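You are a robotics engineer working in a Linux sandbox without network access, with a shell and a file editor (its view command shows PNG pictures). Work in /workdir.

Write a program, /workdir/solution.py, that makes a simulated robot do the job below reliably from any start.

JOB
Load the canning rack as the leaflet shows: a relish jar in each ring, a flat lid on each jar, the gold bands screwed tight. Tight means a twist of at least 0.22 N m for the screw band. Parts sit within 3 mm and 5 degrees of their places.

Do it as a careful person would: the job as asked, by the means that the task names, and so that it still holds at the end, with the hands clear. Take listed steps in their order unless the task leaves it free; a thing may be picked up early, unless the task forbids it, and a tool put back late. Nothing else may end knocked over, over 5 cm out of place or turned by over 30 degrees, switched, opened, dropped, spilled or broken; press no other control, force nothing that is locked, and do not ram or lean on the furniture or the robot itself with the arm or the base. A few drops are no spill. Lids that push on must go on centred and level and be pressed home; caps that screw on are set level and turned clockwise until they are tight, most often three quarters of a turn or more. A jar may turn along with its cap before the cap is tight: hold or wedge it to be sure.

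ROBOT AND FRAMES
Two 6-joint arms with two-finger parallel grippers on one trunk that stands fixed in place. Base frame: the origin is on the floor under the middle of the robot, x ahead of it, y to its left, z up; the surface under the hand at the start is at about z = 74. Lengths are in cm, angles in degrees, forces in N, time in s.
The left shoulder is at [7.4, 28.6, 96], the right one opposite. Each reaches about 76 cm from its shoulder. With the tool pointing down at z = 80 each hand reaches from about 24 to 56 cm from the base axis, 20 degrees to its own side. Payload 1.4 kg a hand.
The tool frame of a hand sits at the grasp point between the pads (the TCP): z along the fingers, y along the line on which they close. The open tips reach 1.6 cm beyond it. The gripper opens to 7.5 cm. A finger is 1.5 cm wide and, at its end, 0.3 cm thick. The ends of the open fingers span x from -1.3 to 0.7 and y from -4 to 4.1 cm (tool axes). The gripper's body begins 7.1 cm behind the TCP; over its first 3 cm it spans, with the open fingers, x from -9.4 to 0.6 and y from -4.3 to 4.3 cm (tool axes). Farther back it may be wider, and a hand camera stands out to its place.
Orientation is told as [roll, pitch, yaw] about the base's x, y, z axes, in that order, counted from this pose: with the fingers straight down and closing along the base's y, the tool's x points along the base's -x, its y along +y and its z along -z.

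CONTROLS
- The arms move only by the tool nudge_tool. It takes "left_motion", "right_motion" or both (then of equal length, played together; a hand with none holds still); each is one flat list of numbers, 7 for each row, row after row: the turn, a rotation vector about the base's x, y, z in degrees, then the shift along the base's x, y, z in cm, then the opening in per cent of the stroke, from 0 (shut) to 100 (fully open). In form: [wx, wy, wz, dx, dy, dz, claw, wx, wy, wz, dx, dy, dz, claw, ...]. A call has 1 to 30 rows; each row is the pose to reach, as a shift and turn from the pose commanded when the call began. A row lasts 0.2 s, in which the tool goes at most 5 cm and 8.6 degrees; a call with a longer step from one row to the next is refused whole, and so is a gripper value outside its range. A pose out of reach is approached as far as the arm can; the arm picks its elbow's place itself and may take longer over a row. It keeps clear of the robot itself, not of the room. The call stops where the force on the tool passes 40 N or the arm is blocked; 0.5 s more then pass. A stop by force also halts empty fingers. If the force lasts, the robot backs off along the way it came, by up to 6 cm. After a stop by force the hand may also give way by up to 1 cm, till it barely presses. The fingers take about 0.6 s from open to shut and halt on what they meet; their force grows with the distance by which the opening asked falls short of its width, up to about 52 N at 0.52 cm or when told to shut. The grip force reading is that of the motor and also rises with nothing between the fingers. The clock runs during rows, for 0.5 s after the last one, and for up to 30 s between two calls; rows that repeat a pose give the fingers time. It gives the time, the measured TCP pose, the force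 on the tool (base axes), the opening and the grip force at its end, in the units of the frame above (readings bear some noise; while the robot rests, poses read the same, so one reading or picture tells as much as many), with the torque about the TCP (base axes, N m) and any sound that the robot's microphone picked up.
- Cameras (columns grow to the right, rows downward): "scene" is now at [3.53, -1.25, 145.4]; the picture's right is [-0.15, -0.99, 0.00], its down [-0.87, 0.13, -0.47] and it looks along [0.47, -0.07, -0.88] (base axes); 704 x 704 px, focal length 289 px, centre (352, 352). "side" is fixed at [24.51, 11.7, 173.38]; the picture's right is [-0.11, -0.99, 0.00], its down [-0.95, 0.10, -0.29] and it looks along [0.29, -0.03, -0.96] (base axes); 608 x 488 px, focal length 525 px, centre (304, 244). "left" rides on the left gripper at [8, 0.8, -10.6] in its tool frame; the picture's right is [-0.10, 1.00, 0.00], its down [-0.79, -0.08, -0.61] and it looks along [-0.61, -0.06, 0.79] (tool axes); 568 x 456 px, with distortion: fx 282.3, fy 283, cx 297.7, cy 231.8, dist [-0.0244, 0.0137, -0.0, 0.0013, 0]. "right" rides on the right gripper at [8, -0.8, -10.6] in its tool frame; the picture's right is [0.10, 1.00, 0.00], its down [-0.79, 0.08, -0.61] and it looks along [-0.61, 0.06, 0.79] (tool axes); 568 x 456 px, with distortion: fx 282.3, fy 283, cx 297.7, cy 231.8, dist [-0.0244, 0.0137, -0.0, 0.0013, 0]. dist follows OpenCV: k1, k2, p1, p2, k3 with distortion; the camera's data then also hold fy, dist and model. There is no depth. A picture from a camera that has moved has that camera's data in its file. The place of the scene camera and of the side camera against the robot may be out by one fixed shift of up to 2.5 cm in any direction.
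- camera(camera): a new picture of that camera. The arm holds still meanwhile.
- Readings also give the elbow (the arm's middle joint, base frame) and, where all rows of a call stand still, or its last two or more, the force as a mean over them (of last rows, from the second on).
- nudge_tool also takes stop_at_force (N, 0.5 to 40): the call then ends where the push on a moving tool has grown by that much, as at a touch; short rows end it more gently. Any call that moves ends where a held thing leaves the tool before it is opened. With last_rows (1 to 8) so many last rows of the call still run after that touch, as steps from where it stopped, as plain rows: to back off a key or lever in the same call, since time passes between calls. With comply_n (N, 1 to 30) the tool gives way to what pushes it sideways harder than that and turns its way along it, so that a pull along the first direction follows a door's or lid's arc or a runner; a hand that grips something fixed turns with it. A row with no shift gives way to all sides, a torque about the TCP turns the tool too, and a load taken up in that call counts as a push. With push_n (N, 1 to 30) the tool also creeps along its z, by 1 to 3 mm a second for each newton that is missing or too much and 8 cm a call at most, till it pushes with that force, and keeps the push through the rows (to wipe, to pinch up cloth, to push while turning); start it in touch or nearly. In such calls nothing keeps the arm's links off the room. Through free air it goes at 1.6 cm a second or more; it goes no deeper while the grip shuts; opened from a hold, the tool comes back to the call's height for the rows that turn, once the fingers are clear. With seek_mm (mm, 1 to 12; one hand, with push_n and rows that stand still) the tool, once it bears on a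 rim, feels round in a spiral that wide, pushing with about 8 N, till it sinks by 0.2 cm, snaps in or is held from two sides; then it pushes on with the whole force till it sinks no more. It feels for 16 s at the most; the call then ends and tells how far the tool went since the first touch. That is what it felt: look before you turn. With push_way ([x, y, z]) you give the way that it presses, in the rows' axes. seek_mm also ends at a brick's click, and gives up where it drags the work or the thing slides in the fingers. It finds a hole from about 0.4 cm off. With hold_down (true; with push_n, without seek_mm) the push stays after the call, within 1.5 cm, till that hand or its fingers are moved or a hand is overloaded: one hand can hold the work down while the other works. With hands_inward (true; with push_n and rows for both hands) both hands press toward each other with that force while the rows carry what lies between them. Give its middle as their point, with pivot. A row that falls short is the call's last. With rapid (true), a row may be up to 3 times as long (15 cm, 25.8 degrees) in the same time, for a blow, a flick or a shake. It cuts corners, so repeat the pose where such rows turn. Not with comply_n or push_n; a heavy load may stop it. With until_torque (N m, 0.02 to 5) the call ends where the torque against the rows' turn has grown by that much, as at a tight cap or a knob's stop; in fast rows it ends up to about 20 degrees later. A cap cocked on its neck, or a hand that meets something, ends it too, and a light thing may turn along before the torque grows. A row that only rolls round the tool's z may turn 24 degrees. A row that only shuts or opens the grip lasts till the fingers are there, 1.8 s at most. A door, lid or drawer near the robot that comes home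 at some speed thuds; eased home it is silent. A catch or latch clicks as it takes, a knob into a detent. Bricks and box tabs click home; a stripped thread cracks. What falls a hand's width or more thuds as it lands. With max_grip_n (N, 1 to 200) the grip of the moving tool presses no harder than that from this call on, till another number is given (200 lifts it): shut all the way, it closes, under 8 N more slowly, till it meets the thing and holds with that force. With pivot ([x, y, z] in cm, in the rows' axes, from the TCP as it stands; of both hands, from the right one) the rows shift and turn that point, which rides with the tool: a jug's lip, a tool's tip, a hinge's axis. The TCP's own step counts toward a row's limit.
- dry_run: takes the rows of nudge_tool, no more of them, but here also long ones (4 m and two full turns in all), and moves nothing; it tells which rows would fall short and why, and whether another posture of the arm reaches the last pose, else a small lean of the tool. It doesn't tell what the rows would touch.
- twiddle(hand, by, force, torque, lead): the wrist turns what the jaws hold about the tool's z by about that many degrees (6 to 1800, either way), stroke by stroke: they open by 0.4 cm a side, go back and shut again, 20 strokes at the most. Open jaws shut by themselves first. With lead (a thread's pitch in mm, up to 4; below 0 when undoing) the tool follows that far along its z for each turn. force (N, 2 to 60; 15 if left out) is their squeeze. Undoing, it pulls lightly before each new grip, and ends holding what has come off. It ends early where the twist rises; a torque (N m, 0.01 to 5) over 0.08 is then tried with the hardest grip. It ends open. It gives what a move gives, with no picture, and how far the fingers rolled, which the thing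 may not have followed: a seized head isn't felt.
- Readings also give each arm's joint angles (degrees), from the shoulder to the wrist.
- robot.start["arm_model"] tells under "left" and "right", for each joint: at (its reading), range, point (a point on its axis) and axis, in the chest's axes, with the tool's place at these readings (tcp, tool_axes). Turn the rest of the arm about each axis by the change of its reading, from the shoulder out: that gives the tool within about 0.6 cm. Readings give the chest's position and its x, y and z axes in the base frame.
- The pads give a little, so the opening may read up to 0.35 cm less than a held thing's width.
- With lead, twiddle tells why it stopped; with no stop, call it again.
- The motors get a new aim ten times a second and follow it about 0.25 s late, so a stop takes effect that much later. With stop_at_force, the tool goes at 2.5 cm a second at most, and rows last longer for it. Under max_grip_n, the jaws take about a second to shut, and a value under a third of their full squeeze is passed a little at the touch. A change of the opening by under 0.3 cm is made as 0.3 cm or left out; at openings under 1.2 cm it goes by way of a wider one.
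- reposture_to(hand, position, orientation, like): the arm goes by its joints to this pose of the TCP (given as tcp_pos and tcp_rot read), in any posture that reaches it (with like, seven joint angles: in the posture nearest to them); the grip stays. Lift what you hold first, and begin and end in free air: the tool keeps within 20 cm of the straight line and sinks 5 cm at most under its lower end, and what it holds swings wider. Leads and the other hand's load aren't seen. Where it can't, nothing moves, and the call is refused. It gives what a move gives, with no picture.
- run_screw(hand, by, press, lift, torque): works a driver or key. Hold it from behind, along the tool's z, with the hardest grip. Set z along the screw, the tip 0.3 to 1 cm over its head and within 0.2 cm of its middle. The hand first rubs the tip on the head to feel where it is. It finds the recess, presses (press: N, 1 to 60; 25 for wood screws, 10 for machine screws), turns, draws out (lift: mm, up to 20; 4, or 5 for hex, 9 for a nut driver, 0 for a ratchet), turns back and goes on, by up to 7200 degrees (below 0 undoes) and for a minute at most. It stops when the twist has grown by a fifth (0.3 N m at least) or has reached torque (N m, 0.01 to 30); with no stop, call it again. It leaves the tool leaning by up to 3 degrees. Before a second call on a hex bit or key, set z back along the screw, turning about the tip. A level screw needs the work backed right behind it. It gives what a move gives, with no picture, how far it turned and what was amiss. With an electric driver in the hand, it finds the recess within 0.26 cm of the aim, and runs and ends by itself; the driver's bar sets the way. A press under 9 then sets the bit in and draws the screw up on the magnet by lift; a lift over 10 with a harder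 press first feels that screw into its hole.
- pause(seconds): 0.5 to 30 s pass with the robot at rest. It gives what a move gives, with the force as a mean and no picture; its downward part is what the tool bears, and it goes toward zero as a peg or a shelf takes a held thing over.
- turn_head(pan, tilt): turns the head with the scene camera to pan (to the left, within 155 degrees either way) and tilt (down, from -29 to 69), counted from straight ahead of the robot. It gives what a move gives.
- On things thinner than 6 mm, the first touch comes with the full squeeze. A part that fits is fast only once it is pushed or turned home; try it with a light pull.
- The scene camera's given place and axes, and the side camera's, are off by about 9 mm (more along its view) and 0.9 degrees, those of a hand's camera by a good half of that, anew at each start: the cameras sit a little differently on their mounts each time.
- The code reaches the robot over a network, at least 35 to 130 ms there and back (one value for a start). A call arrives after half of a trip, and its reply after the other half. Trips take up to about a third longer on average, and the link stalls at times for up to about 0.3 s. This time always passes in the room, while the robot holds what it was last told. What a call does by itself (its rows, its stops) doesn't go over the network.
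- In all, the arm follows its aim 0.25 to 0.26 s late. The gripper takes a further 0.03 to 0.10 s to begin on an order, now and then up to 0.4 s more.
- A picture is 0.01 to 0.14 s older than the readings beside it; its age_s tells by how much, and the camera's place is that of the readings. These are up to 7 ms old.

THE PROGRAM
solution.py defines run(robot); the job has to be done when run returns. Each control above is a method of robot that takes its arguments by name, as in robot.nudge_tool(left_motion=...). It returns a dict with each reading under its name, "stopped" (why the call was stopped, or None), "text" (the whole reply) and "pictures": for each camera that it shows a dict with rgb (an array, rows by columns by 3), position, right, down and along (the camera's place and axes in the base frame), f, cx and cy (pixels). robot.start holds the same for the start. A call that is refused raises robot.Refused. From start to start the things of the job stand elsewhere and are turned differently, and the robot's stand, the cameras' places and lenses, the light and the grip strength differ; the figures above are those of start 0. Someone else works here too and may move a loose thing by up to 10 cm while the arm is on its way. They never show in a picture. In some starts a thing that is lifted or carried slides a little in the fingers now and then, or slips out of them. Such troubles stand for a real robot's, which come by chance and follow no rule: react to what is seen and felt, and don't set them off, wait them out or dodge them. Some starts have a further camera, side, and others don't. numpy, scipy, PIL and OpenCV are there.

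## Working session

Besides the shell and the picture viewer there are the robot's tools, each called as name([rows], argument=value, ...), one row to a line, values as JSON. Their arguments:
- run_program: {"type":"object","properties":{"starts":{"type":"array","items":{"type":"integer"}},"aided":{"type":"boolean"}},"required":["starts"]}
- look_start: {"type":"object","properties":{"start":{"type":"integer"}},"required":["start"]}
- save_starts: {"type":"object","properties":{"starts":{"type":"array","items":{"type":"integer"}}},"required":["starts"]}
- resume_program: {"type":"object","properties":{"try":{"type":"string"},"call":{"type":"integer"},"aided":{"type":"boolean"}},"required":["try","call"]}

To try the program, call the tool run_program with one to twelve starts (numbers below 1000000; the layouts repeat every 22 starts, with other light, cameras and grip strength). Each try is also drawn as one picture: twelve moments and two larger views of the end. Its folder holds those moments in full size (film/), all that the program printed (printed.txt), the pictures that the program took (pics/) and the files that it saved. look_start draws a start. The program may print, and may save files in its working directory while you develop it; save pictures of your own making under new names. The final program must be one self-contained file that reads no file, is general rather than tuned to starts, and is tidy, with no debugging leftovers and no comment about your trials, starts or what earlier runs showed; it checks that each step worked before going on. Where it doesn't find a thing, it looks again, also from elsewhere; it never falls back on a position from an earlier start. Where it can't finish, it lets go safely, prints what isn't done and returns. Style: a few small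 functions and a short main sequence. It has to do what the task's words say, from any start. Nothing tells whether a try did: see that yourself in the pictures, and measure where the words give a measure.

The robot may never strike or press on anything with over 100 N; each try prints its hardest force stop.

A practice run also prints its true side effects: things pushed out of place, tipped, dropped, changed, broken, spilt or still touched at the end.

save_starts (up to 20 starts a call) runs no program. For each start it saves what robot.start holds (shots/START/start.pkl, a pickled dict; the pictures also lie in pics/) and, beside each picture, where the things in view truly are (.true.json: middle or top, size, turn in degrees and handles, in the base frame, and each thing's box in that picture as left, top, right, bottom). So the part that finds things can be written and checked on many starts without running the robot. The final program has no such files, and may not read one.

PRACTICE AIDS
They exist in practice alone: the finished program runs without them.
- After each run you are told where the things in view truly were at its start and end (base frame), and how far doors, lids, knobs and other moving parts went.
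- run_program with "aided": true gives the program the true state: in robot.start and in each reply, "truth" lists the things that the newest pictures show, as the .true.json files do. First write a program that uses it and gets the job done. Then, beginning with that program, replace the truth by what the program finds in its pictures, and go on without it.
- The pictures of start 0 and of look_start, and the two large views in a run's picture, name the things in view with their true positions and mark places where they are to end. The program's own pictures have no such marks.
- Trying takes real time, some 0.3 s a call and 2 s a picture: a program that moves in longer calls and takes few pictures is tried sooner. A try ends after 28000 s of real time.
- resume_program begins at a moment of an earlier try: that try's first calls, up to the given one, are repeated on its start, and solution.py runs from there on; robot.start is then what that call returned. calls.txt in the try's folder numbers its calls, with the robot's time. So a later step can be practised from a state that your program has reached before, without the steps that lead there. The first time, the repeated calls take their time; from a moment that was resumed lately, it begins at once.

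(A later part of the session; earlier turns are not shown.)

```bash
cd /workdir; cat src/f_plan.py; cat dev/dbg.py
```

```text
# ---------------------------------------------------------------- choosing grips

Grip = collections.namedtuple("Grip", "pad height claw force width")
Plan = collections.namedtuple("Plan", "cost arm grip pitch heading")
BODY = Grip((-0.2, 0, 0.7), 4.7, 100, 200, 5.82)
NECK = Grip((-0.2, 0, 1.3), 7.15, 96, 200, 5.3)
LID = Grip((0.25, 0, 1.25), 0.15, 84, 16, 5.05)
RIM = Grip((0.1, 0, 1.0), 0.1, 88, 16, 5.05)
BAND = Grip((0.2, 0, 1.1), 0.8, 94, 36, 5.7)
HOLD = Grip((-0.3, 0, 1.45), 4.7, 94, 28, 5.82)
TURN = Grip((-0.2, 0, 1.3), 1.0, 92, 200, 5.7)
HANDLE = Grip((-0.3, 0, 0.9), 2.6, 94, 200, 4.9)
GRIPS = {"jar": (BODY, NECK), "lid": (LID,), "band": (BAND,)}
SEAT = {"jar": 0, "lid": 7.65, "band": 6.7}
PITCHES = np.array([0, 4, 8, 14, 20, 25, 30, 35, 40, 45, 49, 53, 58, 63, 68, 72, 75])
SWINGS = np.arange(-100, 101, 10)
FACING_PITCHES = ((54, 51), (58, 46), (58, 54), (63, 40))
PARK = np.array([25.0, 40, 101])
STAND_OFF, TWEAK = 4.5, 6


def hand_at(foot, grip, axes):
    return foot + UP * grip.height - axes @ grip.pad


def hidden(camera, foot):
    """Whether the robot's ledge hides a part from a camera."""
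    share = (LEDGE[0] - camera[..., 0]) / np.maximum(foot[0] - 2.5 - camera[..., 0], 0.1)
    return (share > 0) & (camera[..., 2] + share * (foot[2] - camera[..., 2]) < LEDGE[1])


def efforts(arm, bench, foot, grip, headings, pitch, drop=0):
    """For each heading, how awkward it is to hold a part there; infinite where the hand cannot."""
    axes = aim(headings, pitch)
    points = hand_at(foot, grip, axes)
    before = points + UP * drop if drop else points - axes[..., 2] * STAND_OFF
    spare = np.minimum(arm.reaches(points, axes), arm.reaches(before, axes))
    spare[span(points - 10 * axes[..., 2], PARK * [1, -arm.side, 1]) < 22] = 0
    gap = np.zeros(len(points))
    if spare.max() > 0:
        gap[spare > 0] = bench.clearance(points[spare > 0], axes[spare > 0], grip.claw, foot)
    cost = 0.012 * abs(wrap(headings - arm.bearing(foot))) + 0.05 * abs(pitch - 20) + 2 * hidden(before + axes @ arm.mount, foot)
    return np.where(gap > 0.3, cost + 5 * np.maximum(1.5 - gap, 0) + 0.7 * np.maximum(2.5 - spare, 0), np.inf)


def ways_to_hold(arms, bench, foot, grips):
    """The easiest heading for each arm, grip and pitch that can hold a part at foot."""
    plans = {}
    for arm, grip, pitch in itertools.product(arms, grips, PITCHES):
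        costs = efforts(arm, bench, foot, grip, arm.bearing(foot) + SWINGS, pitch) + 4 * (grip is NECK)
        if np.isfinite(costs.min()):
            plans[arm, grip, pitch] = Plan(costs.min(), arm, grip, pitch, arm.bearing(foot) + SWINGS[np.argmin(costs)])
    return plans


def stroke(arm, bench, foot, pitch):
    """The headings, clockwise, of the longest stroke by which this arm can turn about the top of a jar."""
    headings = arm.bearing(foot) + np.arange(90, -91, -5)
    costs = efforts(arm, bench, foot, BAND, headings, pitch)
    runs = [[heading for heading, _ in run] for good, run in
            itertools.groupby(zip(headings, costs), lambda pair: np.isfinite(pair[1])) if good]
    return max(runs, key=len, default=[])


def hover(kind, pitch):
    """How high a part is held over its place for the camera to see both."""
    return 5 if kind == "jar" else np.interp(pitch, [0, 20, 35], [11, 7, 5])


def ways_to_seat(arms, bench, kind, ring):
    """For each arm and pitch, how to bring a part to a ring; lids and bands come at the start of a stroke."""
    foot, grip, plans = bench.ring(ring) + UP * SEAT[kind], GRIPS[kind][0], {}
    for arm, pitch in itertools.product(arms, PITCHES[PITCHES <= 45]):
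        headings = arm.bearing(foot) + SWINGS if kind == "jar" else np.array(stroke(arm, bench, foot, pitch))
        if len(headings) > 6:
            costs = efforts(arm, bench, foot, grip, headings, pitch, hover(kind, pitch))
            costs += 0 if kind == "jar" else 500 / (headings - headings[-1] + 1)
            if np.isfinite(costs.min()):
                plans[arm, grip, pitch] = Plan(costs.min(), arm, grip, pitch, headings[np.argmin(costs)])
    return plans


def cheapest(plans):
    return min(plans, key=lambda plan: plan.cost, default=Plan(np.inf, *[None] * 4))


def easiest_pair(picks, seats):
    """The cost, pick and seating of the easiest way that keeps one grip for both."""
    pairs = [(picks[key].cost + seats[key].cost, picks[key], seats[key]) for key in picks if key in seats]
    return min(pairs, key=lambda pair: pair[0], default=(np.inf, cheapest(picks.values()), None))


def next_move(arms, bench, kind):
    """A loose part, how to pick it up and the ring it is for, hardest ring first."""
    picks = [ways_to_hold(arms, bench, foot, GRIPS[kind]) for foot in bench.loose[kind]]
    seats = {ring: ways_to_seat(arms, bench, kind, ring) for ring in range(4) if bench.held[ring] == KINDS.index(kind)}
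    for ring in sorted(seats, key=lambda ring: -cheapest(seats[ring].values()).cost):
        pairs = [easiest_pair(plans, seats[ring]) for plans in picks]
        index = np.argmin([pair[0] for pair in pairs])
        if pairs[index][2]:
            return index, pairs[index][1], ring
    index = np.argmin([cheapest(plans.values()).cost for plans in picks])
    if not picks[index]:
        raise Trouble(f"no hand can get at a {kind}")
    return index, cheapest(picks[index].values()), ring


def plan_for(arm, bench, kind, foot, ring):
    """How this arm picks a part up and seats it; no seating if the part has to be brought nearer first."""
    picks = ways_to_hold([arm], bench, foot, GRIPS[kind])
    if not picks:
        raise Trouble(f"the {arm.name} hand cannot get at the {kind}")
    return easiest_pair(picks, ways_to_seat([arm], bench, kind, ring))[1:]


def free_spot(bench, kind, pick):
    """A clear place on the table, within easy reach, where the hand can set down what it holds, and its heading."""
    spots = CELLS[::3, ::3][bench.table[::3, ::3] > 6]
    posts = bench.posts()
    spots = spots[(span(spots[:, None], posts[:, :3]) - posts[:, 2]).min(1) > SIZE[kind][0] + 1.5]
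    spots = spots[span(spots, pick.arm.goal[0]) < 30]
    ways = []
    for spot in spots:
        headings = pick.arm.bearing(spot) + SWINGS[5:-5]
        costs = efforts(pick.arm, bench, spot, pick.grip, headings, pick.pitch)
        away = abs(span(spot, pick.arm.shoulder) - 52) + 0.3 * span(spot, pick.arm.goal[0])
        ways.append((costs.min() + 0.3 * away, spot, headings[np.argmin(costs)]))
    cost, spot, heading = min(ways, key=lambda way: way[0], default=(np.inf, None, None))
    if np.isinf(cost):
        raise Trouble(f"no free place for the {kind}")
    return spot, heading


def way_to_tighten(arms, bench, ring):
    """How one hand can hold a jar while the other, facing it, turns the band: a plan for each."""
    foot, ways = bench.ring(ring), []
    for (holder, turner), (low, high) in itertools.product((arms, arms[::-1]), FACING_PITCHES):
        headings = -90 * holder.side + np.arange(-72, 73, 6)
        costs = efforts(holder, bench, foot, HOLD, headings, low) + np.max(
            [efforts(turner, bench, foot + UP * SEAT["band"], TURN, headings + 180 + turn, high) for turn in (TWEAK, -TWEAK)], 0)
        best = np.argmin(costs)
        ways.append((Plan(costs[best], holder, HOLD, low, headings[best]), Plan(0, turner, TURN, high, headings[best] + 180)))
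    return min(ways, key=lambda way: way[0].cost)


def place_to_tighten(arms, bench, ring):
    """The nearest pose of the rack at which both hands get at this ring with ease."""
    spots = CELLS[::2, ::2][(bench.table[::2, ::2] > 11) | (span(CELLS[::2, ::2], bench.centre) < 1.5)]
    spots = [spot + UP * (PLATE - TABLE) for spot in spots if all(span(spot, part) > 16.5 for part in bench.about())]
    moves = itertools.product(spots, range(-165, 181, 15))
    for spot, turn in sorted(moves, key=lambda move: span(move[0], bench.centre) + 0.1 * abs(move[1])):
        moved = bench.moved(spot, bench.yaw + turn)
        near, far = sorted(span(moved.ring(ring), arm.shoulder) for arm in arms)
        if near + far < 117 and far < 68 and way_to_tighten(arms, moved, ring)[0].cost < 8:
            return spot, moved.yaw
    raise Trouble("no place where both hands reach the jar")


def route_to(bench, centre, yaw):
    """The bench at each step of sliding the rack to a pose, round what stands about."""
    turn = wrap(yaw - bench.yaw)
    shares = np.linspace(0, 1, int(max(span(centre, bench.centre) / 2, abs(turn) / 8)) + 2)
    points = bench.centre + np.outer(shares, centre - bench.centre) * [1, 1, 0]
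    for part in bench.about() * 8:
        points[1:-1] += (points[1:-1] - part) * [1, 1, 0] * np.maximum(17 / span(points[1:-1], part) - 1, 0)[:, None]
    return [bench.moved(point, bench.yaw + share * turn) for point, share in zip(points, shares)]


def way_to_slide(arms, route):
    """The grip on a handle that takes the rack farthest along a route: its plan, the handle and the stretch done."""
    ways = []
    for arm, end, facing, pitch in itertools.product(arms, (0, 180), (0, 180), (0, 10, 20, 33)):
        costs = [efforts(arm, stop, stop.handle(end), HANDLE, np.array([stop.yaw + end + facing]), pitch)[0] for stop in route]
        steps = np.argmax(np.r_[np.isinf(costs), True])
        if steps > 1:
            ways.append((Plan(max(costs[:steps]) - 10 * steps, arm, HANDLE, pitch, route[0].yaw + end + facing), end, route[:steps]))
    if not ways:
        raise Trouble("no hand can slide the rack")
    return min(ways, key=lambda way: way[0].cost)


import pickle, traceback, sys, time
np.set_printoptions(precision=2,suppress=True,linewidth=200)
_f=open('out.txt','w');LOG=[];TRUTH=[];CLOCK=[0,0];KNOWN={};STATE={}
NAMES={'jar':'relish jar','lid':'flat lid','band':'screw band','rack':'canning rack'}
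def log(*a): print(f'{CLOCK[1]}',*a,file=_f,flush=True)
_print=print
class Spy:
    def __init__(s,robot): s.r=robot;s.start=robot.start;s.Refused=robot.Refused
    def __getattr__(s,n):
        def call(**k):
            r=getattr(s.r,n)(**k);CLOCK[1]+=1
            if 'time_s' in r: CLOCK[0]=r['time_s']
            if 'truth' in r and r['truth']: TRUTH[:]=r['truth']
            extra=[l for l in r['text'].split('\n') if l and not l.startswith(('left_','right_','time_s','chest','head')) and 'joints allow' not in l]
            if n=='nudge_tool' and (r['stopped'] or extra): log('   !!',r['stopped'],*extra)
            return r
        return call
def keep(view,tag,**kw):
    d={k:v for k,v in view.__dict__.items() if k not in('marks','rgb','logs','edges')};d['rgb']=cv2.imencode('.png',view.rgb.astype(np.uint8))[1].tobytes()
    view.index=len(LOG);LOG.append(dict(tag=tag,view=d,truth=list(TRUTH),call=CLOCK[1],fits=[],**kw))
def dump():
    if sys.exc_info()[0]: traceback.print_exc(file=_f)
    pickle.dump(LOG,open('log.pkl','wb'));pickle.dump(STATE.get('lags'),open('lags.pkl','wb'))
def true_of(kind,p,T=None):
    T=[t for t in (TRUTH if T is None else T) if t['name']==NAMES[kind]]
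    if not T: return None
    t=dict(min(T,key=lambda t:np.linalg.norm(np.array(t['centre'])-UP*SIZE[kind][1]/2-p)));t['foot']=np.array(t['centre'])-UP*({'jar':3.9,'lid':.15,'band':.7,'rack':1.8}[kind]);return t
def ps(p): return f'{p.arm.name[0]}{"N" if p.grip is NECK else ""} p{p.pitch} h{p.heading:.0f} c{p.cost:.1f}' if p else None
def stack(ring):
    b=STATE['bench'];r=true_of('rack',UP);o=''
    if not r: return 'no rack'
    y=b.yaw+wrap(r['yaw']-b.yaw,90);c=r['foot']+spin(y+90*ring)@RING;base=c
    for k in KINDS:
        t=true_of(k,c+UP*SEAT[k])
        if t and span(t['foot'],c)<4: o+=f" {k} {t['foot']-base*[1,1,0]-UP*(PLATE+SEAT[k])} y{t['yaw']:.0f} t{t['tilt']}";base=t['foot'] if k=='jar' else base
    return o+f" rack {r['foot'][:2]} {r['yaw']:.0f}"
def hook(name,before=None,after=None,cls=None):
    f=getattr(cls,name) if cls else globals()[name]
    def g(*a,**k):
        if before: before(*a,**k)
        r=f(*a,**k)
        if after: after(r,*a,**k)
        return r
    setattr(cls,name,g) if cls else globals().__setitem__(name,g)
def caller2(): return [f.name for f in traceback.extract_stack() if f.name not in('g','caller2','_fit','<genexpr>')][-1]
def caller():
    return '/'.join([f.name for f in traceback.extract_stack() if f.name not in('g','caller','<lambda>','look','look_down','run','<listcomp>','<module>','load_next')][-1:])
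hook('look',after=lambda v,a:keep(v,caller(),arm=a.name,load=a.load and a.load[:2],rack=STATE.get('bench') and (STATE['bench'].centre,STATE['bench'].yaw,list(STATE['bench'].held))),cls=Arm)
hook('look',after=lambda v,a:keep(v,'scene'),cls=Head)
def _fit(r,view,kind,guess,radius,doubt=.3):
    if hasattr(view,'index'): LOG[view.index]['fits'].append((kind,guess,radius,doubt,*r))
    if (doubt!=.03 or radius!=.8):
        t=true_of(kind,r[0]);caller2()!='find_load' and log(f'   fit#{view.index} {kind} moved {r[0]-guess} s{r[1]:.2f}',(f"err {r[0]-t['foot']} t{t['tilt']}" if t else ''))
hook('fit',after=_fit)
def _sight(r,b,v):
    t=true_of('rack',UP);'bench' in STATE and log(f'   sight#{v.index}',bool(r),(f"err {b.centre-t['foot']} {wrap(b.yaw-t['yaw'],180):.1f}" if t else ''))
hook('sight',after=_sight,cls=Bench)
def _note(r,v,b,c):
    o='';STATE['notes']=STATE.get('notes',0)+1
    if STATE['notes']>MAX_NOTES: raise SystemError('too many looks')
    for k in KINDS:
        for f in r[k]:
            t=true_of(k,f);o+=f' {k[0]}({f[0]:.0f},{f[1]:.0f})'+(f"{span(f,t['foot']):.1f}" if t else '?')
    log(f' note#{v.index}',o,[len(b.loose[k]) for k in KINDS])
hook('note_parts',after=_note)
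hook('calibrate',after=lambda r,arms,c:log('cal',r[0],round(r[1]),r[2],*[a.mount for a in arms]))
def _prep(b,h,arms):
    STATE.update(bench=b,head=h,arms=arms);t=true_of('rack',UP);log('bench',b.centre,round(b.yaw),'head',h.error,t and (t['foot'],t['yaw']))
hook('prepare',after=_prep)
hook('next_move',after=lambda r,arms,b,k:log('NEXT',k,b.loose[k][r[0]],ps(r[1]),'ring',r[2]))
hook('plan_for',after=lambda r,*a:log(' plan',ps(r[0]),'->',ps(r[1])))
hook('shut',after=lambda r,a,g:log(f'   shut w{a.width} trim{a.trim[:3]}'))
hook('bring_over',after=lambda r,a,b,ring,ax:(STATE.update(ring=ring),log('   over: held',a.load[1],'target-ring',r-b.ring(ring))))
hook('lower',after=lambda r,a,f,g:log('   low',stack(STATE['ring'])))
for n in('seat_jar','seat_lid','seat_band'): hook(n,after=lambda r,a,b,ring,p:log(' SEATED',stack(ring)))
hook('swing',after=lambda r,a,f,g,p,s,e,**k:s>e and log(f'   swing {s-e:.0f} miss {a.pose[0]-a.goal[0]} {rotvec(a.pose[1]@a.goal[1].T)} tw{a.twist}',stack(STATE['ring'])))
hook('tighten',before=lambda b,ring,h,t:(STATE.update(ring=ring),log('TIGHTEN',ring,ps(h),ps(t))),after=lambda r,b,ring,h,t:log(' TIGHT',stack(ring)))
hook('take_hold',after=lambda r,b,ring,p,h:log(f'   hold tw{p.arm.twist}',stack(ring)))
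hook('way_to_slide',after=lambda r,arms,route:log('SLIDE',ps(r[0]),r[1],route[0].centre,round(route[0].yaw),'->',r[2][-1].centre,round(r[2][-1].yaw)))
hook('free_spot',after=lambda r,*a:log(' SETDOWN',*r))
def _follow(r,a,path,**k):
    m=a.pose[0]-a.goal[0];STATE.setdefault('lags',[]).append((a.name,a.load and a.load[0],a.goal[0],m,a.trim.copy(),k,a.reply[a.name+'_wrist_force']))
    if np.linalg.norm(m)>1.5: log('   lag',m,a.load and a.load[0],k)
hook('follow',after=_follow,cls=Arm)
def _back(*a):
    log('TROUBLE',sys.exc_info()[1],'@',[f.name for f in traceback.extract_tb(sys.exc_info()[2]) if f.name!='g'][1:]);STATE['n']=STATE.get('n',0)+1
    if STATE['n']>MAX_TROUBLE: raise SystemError('too much trouble')
hook('back_off',before=_back)
MAX_TROUBLE=4;MAX_NOTES=40;SAVED={}
def _save(*a):
    h,arms,b=STATE['head'],STATE['arms'],STATE['bench']
    SAVED[CLOCK[1]]=pickle.dumps((h.error,[{k:v for k,v in a.__dict__.items() if k not in('robot','reply','sightings','load')} for a in arms],b.__dict__));pickle.dump(SAVED,open('states.pkl','wb'));log('STEP',b.held)
hook('load_next',before=_save);hook('tighten_next',before=_save)
_run=run
def run(robot):
    t0=time.time()
    try:
        robot=Spy(robot);_run(robot)
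    except Exception: traceback.print_exc(file=_f)
    finally:
        try:
            if 'head' in STATE:
                STATE['head'].look()
                for i in range(4): log('END',i,STATE['bench'].held[i],stack(i))
        finally: log('real',round(time.time()-t0));dump()
```

```bash
cd /workdir; cat src/g_skills.py
```

```text
# ---------------------------------------------------------------- looking about

FIELD = grid(np.array([45.0, 10, 0]), 70, 0.45)


class Head:
    """The scene camera; its place is put right once the rack's is known."""

    def __init__(self, robot):
        self.robot, self.error = robot, np.zeros(3)

    def look(self):
        view = View(self.robot.camera(camera="scene")["pictures"]["scene"])
        view.point = view.point + self.error
        return view

    def find_rack(self):
        for pan, tilt in ((0, 60), (25, 55), (-25, 55), (0, 45)):
            self.robot.turn_head(pan=pan, tilt=tilt)
            view = self.look()
            for centre in spot(view, "rack", FIELD[::3] + UP * PLATE, 1):
                return view, centre
        raise Trouble("the rack is not to be seen")


def park(arm, bench, aside=False):
    point, axes = (PARK - [0, 25, 0], aim(-90 * arm.side, 10)) if aside else (PARK, aim(0, 10))
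    if span(arm.goal[0], point * [1, arm.side, 1]) > 3:
        travel(arm, bench, point * [1, arm.side, 1], axes)


def look_down(arm, bench, point, heading, pitch=20, height=19):
    """A picture of a point from a hand above it; from the side, if the point lies close to the robot's ledge."""
    heading = np.copysign(85, arm.bearing(point)) if point[0] < 29 and abs(heading) < 70 else heading
    axes = aim(heading, pitch)
    camera = point + spin(heading) @ [-height * np.tan(np.radians(pitch + 14)), 0, height]
    travel(arm, bench, bench.nearest_free(arm, camera - axes @ arm.mount, axes), axes, rest=3)
    return arm.look()


def learn_arms(arms, bench):
    """Lets each hand view the rack from several sides and fits the arms to that; returns the rack's pose."""
    views = []
    for arm in arms:
        own, arm.sightings = [], []
        for swing, pitch, height in ((55, 15, 21), (0, 5, 25), (0, 35, 17), (-55, 15, 21), (-65, 45, 15)):
            own.append(look_down(arm, bench, bench.centre, arm.bearing(bench.centre) + swing * arm.side, pitch, height))
            seen = bench.sight(own[-1])
            if seen:
                arm.sightings.append((*own[-1].read, *seen))
                views.append((own[-1], seen))
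        park(arm, bench)
        arm.find_mount(own)
    if min(len(arm.sightings) for arm in arms) < 3:
        raise Trouble("the hands do not see the rack")
    centre, yaw, misfits = calibrate(arms, bench.centre)
    if misfits.max() > 8:
        raise Trouble("the rack has moved")
    for view, seen in views:
        view.point, view.axes = centre + spin(yaw) @ seen[0], spin(yaw) @ seen[1]
    return centre, max((yaw, yaw + 90), key=lambda turn: sum(handle_marks(view, centre, turn) for view, _ in views))


def note_parts(view, bench, cells):
    """Brings the list of loose parts up to date from a picture; returns those that it shows."""
    free = map_coordinates(bench.table, (cells - CELLS[0, 0]).T[:2], order=0) > -8
    cells = cells[free & (span(cells, bench.centre) > 11)] * [1, 1, 0]
    blank(view, bench.centre, 11, 0)
    for ring in np.flatnonzero(bench.held):
        blank(view, bench.ring(ring), 3.5, 8.5)
    found = {}
    for kind, levels in (("band", [TABLE]), ("jar", [TABLE]), ("lid", [PEG, TABLE])):
        found[kind] = spot(view, kind, np.vstack([cells + UP * level for level in levels]), bench.wanted(kind))
        unseen = [foot for foot in bench.loose[kind] if all(span(foot, other) > 4.5 for other in found[kind])]
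        bench.loose[kind] = (found[kind] + sorted(unseen, key=view.shows))[:bench.wanted(kind)]
    bench.map_room()
    return found


def survey(head, arms, bench, kind):
    """Looks for the loose parts from the head, then with a hand out of its view, then from the hands."""
    for aside in (None, *arms):
        for arm in arms:
            park(arm, bench, arm is aside)
        note_parts(head.look(), bench, FIELD[np.all([span(FIELD, ghost) > 3 for ghost in bench.ghosts + [FIELD[0]]], axis=0)])
        if len(bench.loose[kind]) == bench.wanted(kind):
            break
    points = sorted(CELLS[::15, ::15][bench.table[::15, ::15] > 2], key=lambda point: span(point, bench.centre))
    for point in bench.pegs[:kind == "lid"] + points[:12]:
        if not bench.loose[kind]:
            arm, other = sorted(arms, key=lambda arm: span(point, arm.shoulder))
            park(other, bench)
            note_parts(look_down(arm, bench, point, arm.bearing(point), 15, 24), bench, grid(point, 20, 0.3))
    if not bench.loose[kind]:
        bench.ghosts = []
        raise Trouble(f"no loose {kind} is to be seen")


def refit(view, kind, guess, radius, doubt=0.25):
    foot, score = fit(view, kind, guess, radius, doubt)
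    if score < SHARP[kind]:
        raise Trouble(f"the {kind} is not where it should be")
    return foot


# ---------------------------------------------------------------- picking up and putting down

def stand_off(plan, foot):
    axes = aim(plan.heading, plan.pitch)
    return hand_at(foot, plan.grip, axes) - axes[:, 2] * STAND_OFF, axes


def grasp(plan, foot):
    """From standing off, moves the open jaws round a part and shuts them."""
    arm, axes = plan.arm, aim(plan.heading, plan.pitch)
    arm.follow([stand_off(plan, foot), (hand_at(foot, plan.grip, axes), axes)], speed=4, rest=2)
    arm.settle()
    shut(arm, plan.grip)


def shut(arm, grip):
    arm.jaws(0, grip.force)
    if abs(arm.width - grip.width) > 0.4:
        raise Trouble(f"the {arm.name} hand has no proper hold (width {arm.width} cm)")


def let_go(arm, claw):
    arm.jaws(claw)
    arm.load = None
    arm.move(arm.goal[0] - arm.goal[1][:, 2] * STAND_OFF, speed=6, rest=3)


def find_again(bench, kind, foot, plan):
    """Looks at a loose part from close by; returns where it stands now, or None if it has gone."""
    arm = plan.arm
    arm.jaws(plan.grip.claw)
    found = note_parts(look_down(arm, bench, foot, plan.heading), bench, grid(foot, 16, 0.3))[kind]
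    bench.loose[kind] = [other for other in bench.loose[kind] if other is not foot]
    for other in found:
        if span(other, foot) < 4.5:
            return other
    bench.ghosts.append(foot)


def pick_up(bench, kind, foot, plan):
    arm = plan.arm
    travel(arm, bench, *stand_off(plan, foot), rest=2)
    arm.settle(0.15)
    bench.loose[kind] = [other for other in bench.loose[kind] if other is not foot]
    view = arm.look()
    foot = foot if hidden(view.point, foot) else refit(view, kind, foot, 1.5)
    grasp(plan, foot)
    point, axes = arm.goal
    arm.load = kind, (foot - point) @ axes, plan
    if kind == "lid" and foot[2] > PEG - 0.6:
        bench.pegs.append(foot)
    point = point + UP * 1.5 - axes[:, 2] * [1, 1, 0] * (kind == "jar")
    arm.follow([(point, axes), (np.maximum(point, [LEDGE[0] + 6, -np.inf, 0]), axes)], speed=5)


def set_down(arm, bench):
    """Stands what the hand holds on a free part of the table."""
    kind, held, plan = arm.load
    foot, heading = free_spot(bench, kind, plan)
    axes = aim(heading, plan.pitch)
    travel(arm, bench, foot + UP * 1.5 - axes @ held, axes)
    arm.settle(0.2)
    arm.rise(-1.6, speed=3, rest=2)
    let_go(arm, plan.grip.claw)
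    bench.loose[kind].append(foot)


def find_load(arm, view):
    """Notes where the load sits in the hand, for it may have slid down between the fingers."""
    kind, held, plan = arm.load
    point, axes = view.tool
    guesses = point + axes @ held - np.outer(np.arange(0, SIZE[kind][1] / 3, 0.4), UP)
    guess, _ = max((fit(view, kind, guess, 0.5) for guess in guesses), key=lambda found: found[1])
    arm.load = kind, (refit(view, kind, guess, 0.3) - point) @ axes, plan


def bring_over(arm, bench, ring, plan):
    """Holds the load over its ring and looks at both; returns where the load's foot is to go."""
    (kind, held, _), axes = arm.load, aim(plan.heading, plan.pitch)
    travel(arm, bench, bench.ring(ring) + UP * (SEAT[kind] + hover(kind, plan.pitch)) - axes @ held, axes, rest=2)
    arm.settle(0.15)
    view, before = arm.look(), bench.ring(ring)
    find_load(arm, view)
    if not bench.sight(view) and kind == "jar" or span(bench.ring(ring), before) > 2.5:
        raise Trouble("the rack is not where it should be")
    foot = bench.ring(ring)
    if kind != "jar":
        under = KINDS[KINDS.index(kind) - 1]
        foot[:2] = refit(view, under, foot + UP * SEAT[under], 1.5, 0.1)[:2]
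    return foot + UP * SEAT[kind]


def lower(arm, foot, gap):
    """Lowers the load till it is exactly over foot, with a gap left."""
    point = foot - arm.goal[1] @ arm.load[1]
    arm.follow([(point + UP * max(gap, 4), arm.goal[1]), (point + UP * gap, arm.goal[1])], speed=5, rest=2)
    arm.settle(0.04)


def lag(arm):
    return arm.pose[0][2] - arm.goal[0][2]


def seat_jar(arm, bench, ring, plan):
    for _ in range(3):
        lower(arm, bring_over(arm, bench, ring, plan), 3.7)
        arm.rise(-3.8, speed=3, rest=2)
        if lag(arm) < 0.8:
            return let_go(arm, BODY.claw)
    raise Trouble("the jar does not go into its ring")


def swing(arm, foot, grip, pitch, start, end, **options):
    """Turns the hand about the upright axis through foot."""
    headings = np.linspace(start, end, int(abs(end - start) / 6) + 2)
    arm.follow([(hand_at(foot, grip, axes), axes) for axes in aim(headings, pitch)], **options)


def seat_lid(arm, bench, ring, plan):
    """Lays the lid on its jar, then centres it by pinching it and the jar's neck together from another side."""
    end = max(stroke(arm, bench, bench.ring(ring) + UP * SEAT["lid"], plan.pitch)[-1], plan.heading - 90)
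    foot = bring_over(arm, bench, ring, plan)
    lower(arm, foot, 1.2)
    arm.rise(-0.95, speed=2, rest=2)
    arm.jaws(RIM.claw)
    arm.load = None
    swing(arm, foot + UP * 1.5, RIM, plan.pitch, plan.heading, end)
    arm.rise(-1.5, speed=4, rest=2)
    arm.settle(0.1)
    shut(arm, RIM)
    let_go(arm, RIM.claw)
    refit(arm.look(), "lid", foot, 0.7)


def seat_band(arm, bench, ring, plan):
    """Sets the band on its jar and runs it down the thread, stroke by stroke."""
    start, end = plan.heading, stroke(arm, bench, bench.ring(ring) + UP * SEAT["band"], plan.pitch)[-1]
    foot = bring_over(arm, bench, ring, plan)
    lower(arm, foot, 1.8)
    grip, turned = BAND._replace(pad=arm.load[1], height=0), 0
    while turned < 600:
        level = foot + UP * max(0.5 - turned / 900, 0)
        if turned:
            arm.jaws(BAND.claw)
            grip, arm.load = BAND, None
            swing(arm, level, grip, plan.pitch, end, start, speed=15)
            arm.settle(0.1)
            shut(arm, grip)
        arm.move(hand_at(level, grip, arm.goal[1]), speed=2, press=5)
        swing(arm, level, grip, plan.pitch, start, end, speed=15, press=5)
        arm.move(arm.goal[0])
        turned += start - end
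    let_go(arm, BAND.claw)
    refit(arm.look(), "band", foot, 0.8)


def load_next(head, arms, bench):
    """Takes the next part to its place on the rack, or nearer if it is out of easy reach."""
    kind = KINDS[min(bench.held)]
    if not bench.loose[kind]:
        survey(head, arms, bench, kind)
    reaches = [min(span(bench.ring(ring), arm.shoulder) for arm in arms) for ring in range(4)]
    if bench.held == [1, 1, 1, 1] and max(reaches) > 58 and not bench.home:
        bench.home = bench.centre, bench.yaw
        return slide_rack(arms, bench, *place_to_tighten(arms, bench, np.argmax(reaches)))
    index, plan, ring = next_move(arms, bench, kind)
    arm = plan.arm
    park(arms[arms[0] is arm], bench)
    foot = find_again(bench, kind, bench.loose[kind][index], plan)
    if foot is None:
        return
    plan, seat = plan_for(arm, bench, kind, foot, ring)
    pick_up(bench, kind, foot, plan)
    if seat is None:
        return set_down(arm, bench)
    {"jar": seat_jar, "lid": seat_lid, "band": seat_band}[kind](arm, bench, ring, seat)
    bench.held[ring] += 1


# ---------------------------------------------------------------- tightening

def take_hold(bench, ring, plan, height):
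    """Looks at a ring's band from above, then grips its jar or the band."""
    arm = plan.arm
    arm.jaws(plan.grip.claw)
    top = bench.ring(ring) + UP * SEAT["band"]
    foot = refit(look_down(arm, bench, top, plan.heading, 30, 13), "band", top, 2) - UP * (SEAT["band"] - height)
    travel(arm, bench, *stand_off(plan, foot), rest=2)
    arm.settle(0.15)
    grasp(plan, foot)
    return foot


def tighten(bench, ring, hold, turn):
    """One hand holds the jar, gently enough to let it slip before the thread strips; the other turns the band."""
    take_hold(bench, ring, hold, 0)
    start, end = turn.heading + TWEAK, turn.heading - TWEAK
    foot, firm = take_hold(bench, ring, turn._replace(heading=start), SEAT["band"]), 0
    for _ in range(45):
        before = turn.arm.twist
        swing(turn.arm, foot, TURN, turn.pitch, start, end, speed=2, rest=3)
        firm += turn.arm.twist - before > 0.35
        if firm == 2:
            break
        turn.arm.jaws(TURN.claw)
        swing(turn.arm, foot, TURN, turn.pitch, end, start, speed=4)
        shut(turn.arm, TURN)
    for plan in (turn, hold):
        let_go(plan.arm, plan.grip.claw)
    for plan in (turn, hold):
        park(plan.arm, bench)
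    if firm < 2:
        raise Trouble("the band does not get tight")


def slide_rack(arms, bench, centre, yaw):
    """Slides the rack over the table by a handle, in as many holds as that takes."""
    bench.home = bench.home or (bench.centre, bench.yaw)
    for _ in range(6):
        if span(centre, bench.centre) < 1.5 and abs(wrap(yaw - bench.yaw)) < 6:
            return
        plan, end, route = way_to_slide(arms, route_to(bench, centre, yaw))
        arm, facing = plan.arm, plan.heading - bench.yaw
        park(arms[arms[0] is arm], bench)
        arm.jaws(HANDLE.claw)
        find_loaded_rack(arm, bench)
        plan = plan._replace(heading=bench.yaw + facing)
        travel(arm, bench, *stand_off(plan, bench.handle(end)))
        grasp(plan, bench.handle(end))
        turns = [aim(stop.yaw + facing, plan.pitch) for stop in route]
        arm.follow([(hand_at(stop.handle(end), HANDLE, axes), axes) for stop, axes in zip(route, turns)][1:], speed=3, rest=2)
        arm.settle(0.6)
        arm.trim = np.zeros(6)
        arm.move(*arm.pose)
        bench.centre, bench.yaw = route[-1].centre, route[-1].yaw
        let_go(arm, HANDLE.claw)
        find_loaded_rack(arm, bench)
        park(arm, bench)


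def find_loaded_rack(arm, bench):
    """Takes the rack's pose from its plate or, failing that, from the tops of its jars; returns the view."""
    view = look_down(arm, bench, bench.centre, arm.bearing(bench.centre), 12, 26)
    if not bench.sight(view):
        rings = np.array([bench.ring(i) for i in range(4)])
        kinds = [KINDS[min(stage, 3) - 1] for stage in bench.held]
        tops = np.array([refit(view, kind, ring + UP * SEAT[kind], 3, 0.1) for kind, ring in zip(kinds, rings)])
        turn = ((tops - tops.mean(0)) @ [1, 1j, 0] * ((rings - bench.centre) @ [1, -1j, 0])).sum()
        bench.centre, bench.yaw = np.r_[tops.mean(0)[:2], PLATE], bench.yaw + np.degrees(np.angle(turn))
    return view


def tighten_next(arms, bench):
    """Tightens the band that the hands get at best; if they get at none, slides the rack to where they do."""
    ways = {ring: way_to_tighten(arms, bench, ring) for ring in range(4) if bench.held[ring] == 3}
    ring = min(ways, key=lambda ring: ways[ring][0].cost)
    if ways[ring][0].cost > 10:
        farthest = max(ways, key=lambda ring: sum(span(bench.ring(ring), arm.shoulder) for arm in arms))
        return slide_rack(arms, bench, *place_to_tighten(arms, bench, farthest))
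    park(ways[ring][1].arm, bench)
    tighten(bench, ring, *ways[ring])
    bench.held[ring] = 4


# ---------------------------------------------------------------- the job

def prepare(head, arms):
    """Clears the view, finds the rack and learns the errors of the arms and the head."""
    for arm in arms:
        arm.move(PARK * [1, arm.side, 1], aim(0, 10), speed=18)
    centre, yaw = learn_arms(arms, Bench(*head.find_rack()))
    view, seen = head.find_rack()
    if span(centre, seen) > 7:
        raise Trouble("the rack has moved")
    head.error = centre - seen
    view.point += head.error
    return Bench(view, centre, yaw)


def back_off(arms, bench):
    """After trouble: puts down what is held, lets go and takes the hands away."""
    for arm in sorted(arms, key=lambda arm: -arm.pose[0][2]):
        arm.goal, arm.trim = arm.pose, np.zeros(6)
        if arm.load and arm.width > 4:
            arm.rise(3)
            set_down(arm, bench)
        elif span(arm.goal[0], PARK * [1, arm.side, 1]) > 3:
            let_go(arm, 94)
        park(arm, bench)


def run(robot):
    head, arms = Head(robot), [Arm(robot, name) for name in SIDE]
    bench = prepare(head, arms)
    for _ in range(30):
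        try:
            if min(bench.held) < 3:
                load_next(head, arms, bench)
            elif min(bench.held) < 4:
                tighten_next(arms, bench)
            else:
                slide_rack(arms, bench, *bench.home or (bench.centre, bench.yaw))
                break
        except Trouble as trouble:
            print(trouble)
            back_off(arms, bench)
    for arm in arms:
        park(arm, bench)
```

```bash
cd /workdir; ls runs | tail -12; ls runs/026_start7; grep -v "leant on" runs/026_start7/out.txt | awk '$1>=440' | cut -c1-260 | head -90
```

```text
021_start1
021_start13
022_start1
023_start1
024_start13
025_start17
025_start6
026_start0
026_start1
026_start6
026_start7
026_start9
calls.txt
film
film.png
lags.pkl
log.pkl
out.txt
pics
printed.txt
solution.py
states.pkl
443    shut w5.71 trim[-0.13 -0.03 -0.12]
445    swing 165 miss [-0.34 -0.   -0.32] [ 0.07 -0.13  0.39] tw0.07  jar [-0.22 -0.02  0.  ] y166 t0 lid [ 0.   0.1 -0. ] y-138 t0 band [0.  0.  0.2] y-101 t0 rack [38.5 35. ] -90
451    shut w5.71 trim[ 0.06 -0.06  0.06]
453    swing 165 miss [-0.07  0.05 -0.09] [-0.08  0.09  0.4 ] tw0.05  jar [ 0.08 -0.12  0.  ] y107 t0 lid [ 0.  0. -0.] y162 t0 band [0.  0.  0.1] y93 t0 rack [38.5 35. ] -90
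457    fit#58 band moved [-0.06 -0.18  0.03] s0.83 err [ 2.01 -0.75 -0.13] t0
457  SEATED  jar [ 0.08 -0.12  0.  ] y106 t0 lid [ 0.  0. -0.] y162 t0 band [0.  0.  0.1] y92 t0 rack [38.5 35. ] -90
457 STEP [3, 3, 3, 3]
457 SLIDE l p10 h88 c-126.4 0 [40.68 34.26 74.73] 88 -> [38.   31.   74.73] -2
460    sight#59 True err [ 2.19 -0.87  0.03] -1.7
467    shut w4.68 trim[ 0.08 -0.1   0.09]
468    !! stopped in row 23 (left hand): the held thing left the tool; the commanded pose is now the measured one stopped in row 23 (left hand): the held thing left the tool; the commanded pose is now the measured one
468 TROUBLE the left arm stopped: stopped in row 23 (left hand): the held thing left the tool; the commanded pose is now the measured one @ ['tighten_next', 'slide_rack', 'follow', 'send']
471 STEP [3, 3, 3, 3]
471 TIGHTEN 1 r p58 h108 c9.6 l p46 h288 c0.0
474    fit#60 band moved [-0.33  0.28 -0.1 ] s0.82 err [ 1.84 -0.72 -0.17] t0
481 TROUBLE something holds the right hand back @ ['tighten_next', 'tighten', 'take_hold', 'grasp', 'settle']
484 STEP [3, 3, 3, 3]
484 TIGHTEN 1 r p58 h108 c9.6 l p46 h288 c0.0
487    fit#61 band moved [-0.18  0.62 -0.08] s0.81 err [ 1.89 -0.78 -0.15] t0
496 TROUBLE something holds the right hand back @ ['tighten_next', 'tighten', 'take_hold', 'grasp', 'settle']
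499 STEP [3, 3, 3, 3]
499 TIGHTEN 1 r p58 h108 c9.6 l p46 h288 c0.0
502    fit#62 band moved [-0.17  0.6  -0.05] s0.81 err [ 1.89 -0.8  -0.12] t0
513    shut w5.8 trim[-1.   -0.8  -2.12]
513    hold tw-0.05  jar [-0.21 -0.17  0.  ] y178 t0 lid [ 0.  0. -0.] y133 t0 band [0. 0. 0.] y25 t0 rack [40.4 30. ] -140
515    lag [-0.72  1.27  1.22] None {'speed': 18, 'rest': 3}
516    fit#63 band moved [ 0.28  0.25 -0.05] s0.75 err [ 2.24 -0.95 -0.12] t1
525    shut w5.6 trim[ 0.89 -2.18 -1.18]
525    hold tw-0.55  jar [ 0.11 -0.28  0.  ] y175 t0 lid [-0.1  0.  -0. ] y131 t0 band [0. 0. 0.] y23 t0 rack [40.7 29.6] -141
526    swing 12 miss [0.27 0.17 0.2 ] [0.23 1.21 2.51] tw0.48  jar [ 0.12 -0.29  0.  ] y175 t0 lid [-0.1  0.  -0. ] y130 t0 band [0. 0. 0.] y22 t0 rack [40.8 29.5] -142
529 TROUBLE the left hand has no proper hold (width 6.5 cm) @ ['tighten_next', 'tighten', 'shut']
535 STEP [3, 3, 3, 3]
535 TIGHTEN 1 r p58 h108 c9.6 l p46 h288 c0.0
538    fit#64 band moved [ 0.54 -0.6  -0.07] s0.83 err [ 1.8  -0.8  -0.13] t0
549    shut w5.82 trim[-1.4  -0.97 -2.21]
549    hold tw0.1  jar [-0.28 -0.09  0.  ] y-172 t1 lid [-0.1 -0.1 -0. ] y144 t1 band [ 0.  -0.1  0. ] y41 t1 rack [41.3 29. ] -142
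552    fit#65 band moved [ 1.01 -0.52 -0.14] s0.79 err [ 2.17 -1.02 -0.21] t0
560    shut w5.6 trim[ 0.07 -1.64 -1.57]
560    hold tw-0.07  jar [-0.08 -0.29  0.  ] y-173 t1 lid [-0.1 -0.1 -0. ] y143 t1 band [ 0.  -0.1  0.1] y40 t1 rack [41.4 28.9] -142
561    swing 12 miss [0.09 0.15 0.41] [0.45 0.79 2.17] tw0.3  jar [ 0.04 -0.31  0.  ] y-173 t1 lid [-0.1 -0.1 -0. ] y143 t1 band [ 0.  -0.1  0. ] y40 t1 rack [41.4 28.8] -143
564 TROUBLE the left hand has no proper hold (width 6.47 cm) @ ['tighten_next', 'tighten', 'shut']
Traceback (most recent call last):
  File "solution.py", line 1275, in run
    tighten_next(arms, bench)
    ~~~~~~~~~~~~^^^^^^^^^^^^^
  File "solution.py", line 1326, in g
    r=f(*a,**k)
  File "solution.py", line 1236, in tighten_next
    tighten(bench, ring, *ways[ring])
    ~~~~~~~^^^^^^^^^^^^^^^^^^^^^^^^^^
  File "solution.py", line 1326, in g
    r=f(*a,**k)
  File "solution.py", line 1182, in tighten
    shut(turn.arm, TURN)
    ~~~~^^^^^^^^^^^^^^^^
  File "solution.py", line 1326, in g
    r=f(*a,**k)
  File "solution.py", line 994, in shut
    raise Trouble(f"the {arm.name} hand has no proper hold (width {arm.width} cm)")
<run_path>.Trouble: the left hand has no proper hold (width 6.47 cm)
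During handling of the above exception, another exception occurred:
Traceback (most recent call last):
  File "solution.py", line 1383, in run
    robot=Spy(robot);_run(robot)
                     ~~~~^^^^^^^
  File "solution.py", line 1281, in run
    back_off(arms, bench)
    ~~~~~~~~^^^^^^^^^^^^^
  File "solution.py", line 1325, in g
    if before: before(*a,**k)
               ~~~~~~^^^^^^^^
  File "solution.py", line 1372, in _back
    if STATE['n']>MAX_TROUBLE: raise SystemError('too much trouble')
                               ^^^^^^^^^^^^^^^^^^^^^^^^^^^^^^^^^^^^^
SystemError: too much trouble
565 END 0 3  jar [ 0.29 -0.04  0.  ] y26 t0 lid [-0.1  0.  -0. ] y82 t0 band [0.  0.  0.1] y-6 t0 rack [41.7 28.3] -143
565 END 1 3  jar [ 0.04 -0.31  0.  ] y-174 t0 lid [-0.1  0.  -0. ] y142 t0 band [0. 0. 0.] y39 t0 rack [41.7 28.3] -143
565 END 2 3  jar [ 0.01 -0.16  0.  ] y-174 t0 lid [ 0.  0. -0.] y127 t0 band [0. 0. 0.] y-155 t0 rack [41.7 28.3] -143
565 END 3 3  jar [-0.04  0.01  0.  ] y32 t0 lid [ 0.  0. -0.] y128 t0 band [0. 0. 0.] y-3 t0 rack [41.7 28.3] -143
565 real 1425
```

```bash
cd /workdir; grep -v "leant on" runs/026_start0/out.txt | awk '$1>=315' | cut -c1-260 | head -70
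```

```text
318    fit#48 band moved [-0.22 -0.    0.09] s0.92 err [-0.89 -0.63  0.1 ] t0
324    shut w5.66 trim[-0.05 -0.07 -0.15]
328    fit#49 band moved [ 0.  0. -0.] s0.84 err [-0.16 -0.61 -0.02] t0
328    sight#49 True err [-0.04 -0.17 -0.16] -1.0
328    fit#49 lid moved [ 0.3  -0.06  0.04] s0.80 err [-0.12 -0.46 -0.11] t0
328    over: held [ 0.53 -0.05  1.78] target-ring [ 0.3  -0.06  6.7 ]
333    low  jar [0.23 0.13 0.  ] y-140 t0 lid [ 0.1  0.  -0. ] y-86 t0 band [0.  0.4 1.4] y-149 t0 rack [48.4 -1.1] -157
335    swing 100 miss [ 0.57 -0.28  0.78] [-0.32 -1.26  0.54] tw0.03  jar [0.23 0.13 0.  ] y-140 t0 lid [ 0.1 -0.1 -0. ] y-174 t0 band [ 0.7 -0.3  1.2] y111 t0 rack [48.4 -1.1] -157
341    shut w5.81 trim[-0.03 -0.1  -0.41]
343    swing 100 miss [-0.01 -0.33 -0.16] [-0.3   0.57  0.14] tw0.03  jar [0.13 0.23 0.  ] y-149 t0 lid [ 0.   0.1 -0. ] y126 t0 band [ 0.1 -0.5  0.6] y50 t28 rack [48.4 -1.1] -157
351    shut w5.74 trim[ 0.07 -0.09  0.1 ]
353    swing 100 miss [-0.1  -0.55 -0.31] [-0.96  0.49 -0.04] tw0.07  jar [0.03 0.03 0.  ] y109 t0 lid [ 0.  0. -0.] y55 t0 band [-0.4 -0.2  0.7] y-15 t26 rack [48.4 -1.1] -157
361    shut w5.7 trim[ 0.14 -0.01  0.11]
363    swing 100 miss [-0.1  -0.19 -0.32] [0.1  0.56 0.03] tw0.04  jar [-0.17  0.23  0.  ] y107 t0 lid [ 0.  0. -0.] y-7 t0 band [-0.5  0.3  0.6] y-73 t27 rack [48.4 -1.1] -157
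370    shut w5.74 trim[ 0.09 -0.12 -0.18]
372    swing 100 miss [ 0.17 -0.08 -0.14] [ 0.26 -0.32  0.69] tw0.02  jar [-0.17  0.13  0.  ] y8 t0 lid [ 0.  0. -0.] y-102 t0 band [0.2 0.4 0.7] y-172 t26 rack [48.4 -1.1] -157
376    shut w5.74 trim[ 0.09 -0.12 -0.18]
378    swing 100 miss [ 0.06 -0.4  -0.3 ] [-0.33  0.36  0.2 ] tw0.03  jar [-0.17  0.13  0.  ] y6 t0 lid [ 0.  0. -0.] y159 t0 band [ 0.4 -0.4  0.6] y85 t28 rack [48.4 -1.1] -157
382    fit#50 band moved [ 0.43 -0.8   0.13] s0.27 err [ 0.32 -0.76 -0.53] t31
382 TROUBLE the band is not where it should be @ ['load_next', 'seat_band', 'refit']
385 STEP [2, 2, 2, 2]
385 NEXT band [ 54.82 -32.44  74.  ] r p35 h-3 c0.8 ring 3
388  note#51  b(55,-32)0.8 b(48,-19)0.6 [0, 0, 3]
388  plan r p35 h-2 c0.8 -> r p35 h78 c5.7
391    fit#52 band moved [-0.21 -0.17  0.15] s0.84 err [-0.67 -0.87  0.15] t0
397    shut w5.74 trim[ 0.14 -0.05 -0.18]
401    fit#53 band moved [ 0. -0. -0.] s0.80 err [-0.1  -0.5   0.08] t0
401    sight#53 True err [-0.09 -0.09 -0.1 ] -1.0
401    fit#53 lid moved [ 0.01 -0.01 -0.01] s0.52 err [-0.05 -0.24 -0.11] t0
401    over: held [ 0.68 -0.02  1.79] target-ring [ 0.01 -0.01  6.7 ]
406    low  jar [0.03 0.23 0.  ] y6 t0 lid [ 0.1  0.  -0. ] y158 t0 band [ 0.5 -0.5  0.5] y86 t31 rack [48.4 -1.1] -157
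408    lag [ 0.82 -0.16  1.49] band {'speed': 15, 'press': 5}
408    swing 115 miss [ 0.82 -0.16  1.49] [-1.12 -2.84  0.63] tw0.04  jar [0.23 0.13 0.  ] y-43 t0 lid [ 0.1  0.  -0. ] y49 t0 band [-0.5 -0.3  0.6] y-25 t28 rack [48.4 -1. ] -157
409    lag [ 0.9  -0.22  1.62] band {}
411    lag [-0.25 -0.04 -1.71] None {'speed': 15}
414    shut w5.66 trim[0.05 0.09 0.45]
416    swing 115 miss [ 0.15 -0.34 -0.12] [-0.1  -0.23 -0.32] tw0.04  jar [-0.17  0.03  0.  ] y-56 t0 lid [-0.1  0.1 -0. ] y120 t0 band [0.  0.  0.4] y-47 t0 rack [48.4 -1. ] -157
424    shut w5.7 trim[ 0.08 -0.11 -0.09]
426    swing 115 miss [ 0.12 -0.44 -0.66] [ 0.09  0.24 -0.49] tw0.06  jar [-0.17 -0.07  0.  ] y-70 t0 lid [ 0.   0.1 -0. ] y106 t0 band [0.  0.  0.3] y-161 t0 rack [48.4 -1. ] -157
430    shut w5.7 trim[ 0.08 -0.11 -0.09]
432    swing 115 miss [ 0.28 -0.67 -0.11] [-1.   -0.61 -0.09] tw0.05  jar [-0.17 -0.17  0.  ] y-78 t0 lid [ 0.  0. -0.] y98 t0 band [0.  0.  0.2] y84 t0 rack [48.4 -1. ] -157
437    shut w5.74 trim[ 0.06 -0.07 -0.23]
439    swing 115 miss [ 0.36 -0.59 -0.31] [-0.43 -0.14 -0.34] tw0.09  jar [-0.17 -0.07  0.  ] y-90 t0 lid [ 0.  0. -0.] y86 t0 band [0.  0.  0.1] y-31 t0 rack [48.4 -1. ] -157
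443    shut w5.74 trim[ 0.06 -0.07 -0.23]
445    swing 115 miss [ 0.29 -0.43 -0.19] [-0.11 -0.08  0.02] tw0.06  jar [-0.17  0.03  0.  ] y-166 t0 lid [ 0.   0.1 -0. ] y9 t0 band [0. 0. 0.] y-147 t0 rack [48.4 -1. ] -157
449    fit#54 band moved [-0.05 -0.28  0.05] s0.88 err [ 0.   -0.63 -0.06] t0
449  SEATED  jar [-0.17  0.03  0.  ] y-166 t0 lid [ 0.   0.1 -0. ] y9 t0 band [0. 0. 0.] y-147 t0 rack [48.4 -1. ] -157
449 STEP [2, 2, 2, 3]
449 NEXT band [ 47.75 -18.67  74.  ] r p35 h15 c0.8 ring 0
452  note#55  b(48,-19)0.9 [0, 0, 2]
452  plan r p35 h15 c0.8 -> r p35 h73 c6.4
454    fit#56 band moved [-0.05 -0.03 -0.05] s0.87 err [-0.43 -0.81 -0.04] t0
460    shut w5.7 trim[ 0.   -0.07 -0.17]
466    fit#57 band moved [-0.  0.  0.] s0.85 err [ 0.05 -0.52  0.02] t1
466    sight#57 False err [-0.09 -0.19 -0.1 ] -1.0
466    fit#57 lid moved [ 0.4  -0.45  0.09] s0.64 err [ 0.06 -0.12 -0.12] t5
466    over: held [ 0.58 -0.03  1.73] target-ring [ 0.4  -0.45  6.7 ]
471    low  jar [ 0.27 -0.07  0.  ] y95 t0 lid [ 0.1 -0.5  0.1] y-58 t5 band [-0.1  0.1  1.6] y-168 t0 rack [48.4 -1. ] -157
473    swing 95 miss [ 0.71 -0.33  0.9 ] [ 0.29 -1.11 -0.06] tw0.09  jar [ 0.27 -0.07  0.  ] y95 t0 lid [ 0.4 -0.7  0.2] y-153 t0 band [ 0.9 -0.5  1.5] y97 t0 rack [48.4 -1. ] -157
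481    shut w5.81 trim[-0.12 -0.15 -0.37]
483    swing 95 miss [-0.07 -0.16 -0.18] [-0.07  0.55  0.31] tw0.07  jar [0.27 0.03 0.  ] y9 t0 lid [ 0.1 -0.1 -0. ] y114 t1 band [ 0.6 -0.7  0.6] y22 t36 rack [48.4 -1. ] -157
489    shut w5.74 trim[ 0.12 -0.03 -0.18]
491    swing 95 miss [-0.1  -0.08 -0.06] [-0.5   0.57  0.54] tw0.03  jar [0.27 0.13 0.  ] y-86 t0 lid [ 0.  0. -0.] y40 t0 band [-0.2 -0.3  0.7] y-44 t26 rack [48.4 -1. ] -157
495    shut w5.7 trim[ 0.12 -0.03 -0.18]
497    swing 95 miss [-0.06  0.07 -0.07] [0.63 0.05 0.58] tw0.06  jar [0.27 0.03 0.  ] y-91 t0 lid [ 0.  -0.1 -0. ] y-53 t0 band [-0.4  0.1  0.6] y-138 t24 rack [48.4 -1. ] -157
502    shut w5.74 trim[ 0.14 -0.12 -0.19]
504    swing 95 miss [ 0.08  0.17 -0.15] [0.69 0.23 0.48] tw0.06  jar [ 0.17 -0.17  0.  ] y176 t0 lid [ 0.  -0.1 -0. ] y-146 t1 band [0.3 0.2 0.7] y127 t23 rack [48.4 -1. ] -157
508    shut w5.77 trim[ 0.14 -0.12 -0.19]
510    swing 95 miss [ 0.03 -0.18 -0.16] [-0.05  0.32 -0.02] tw0.05  jar [ 0.07 -0.17  0.  ] y174 t0 lid [ 0.  0. -0.] y119 t0 band [ 0.4 -0.3  0.6] y31 t24 rack [48.4 -1. ] -157
514    shut w5.7 trim[ 0.14 -0.12 -0.19]
```

```bash
cd /workdir; ls; ls dev runs | head -120; grep -l "push_n" runs/*/solution.py; grep -l "seek_mm" runs/*/solution.py; grep -l "twiddle" runs/*/solution.py
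```

```text
__pycache__
dev
out.txt
pics
runs
shots
solution.py
src
start0
view
dev:
build.sh
cal.pkl
cal.py
cams1.pkl
carve.py
data.py
dbg.py
ds.py
e1.py
e10.py
e11.py
e12.py
e2.py
e3.py
e4.py
e5.py
e6.py
e7.py
e8.py
e9.py
ed.py
gt.py
kin0.py
lay.py
lib0.py
mont.py
old_core.py
ov.py
plan_view.py
resume.py
show.py
sim.py
t1.py
t10.py
t11.py
t12.py
t13.py
t14.py
t15.py
t16.py
t17.py
t18.py
t19.py
t2.py
t20.py
t21.py
t22.py
t23.py
t24.py
t25.py
t26.py
t27.py
t28.py
t29.py
t3.py
t30.py
t31.py
t32.py
t33.py
t34.py
t35.py
t36.py
t37.py
t38.py
t39.py
t4.py
t40.py
t5.py
t6.py
t7.py
t8.py
t9.py
vis0.py
x_dry.py
x_stretch.py

runs:
003_start3
004_start1
005_start1
006_start1
006_start12
006_start13
006_start9
007_start1
008_start1
009_start1
010_start1
011_start1
012_start1
013_start1
014_start1
015_start1
016_start0
016_start12
016_start20
016_start3
016_start4
016_start7
017_start0
017_start1
017_start13
018_start0
018_start1
018_start13
019_start0
019_start1
020_start0
020_start1
021_start0
021_start1
021_start13
022_start1
023_start1
024_start13
025_start17
025_start6
026_start0
026_start1
```

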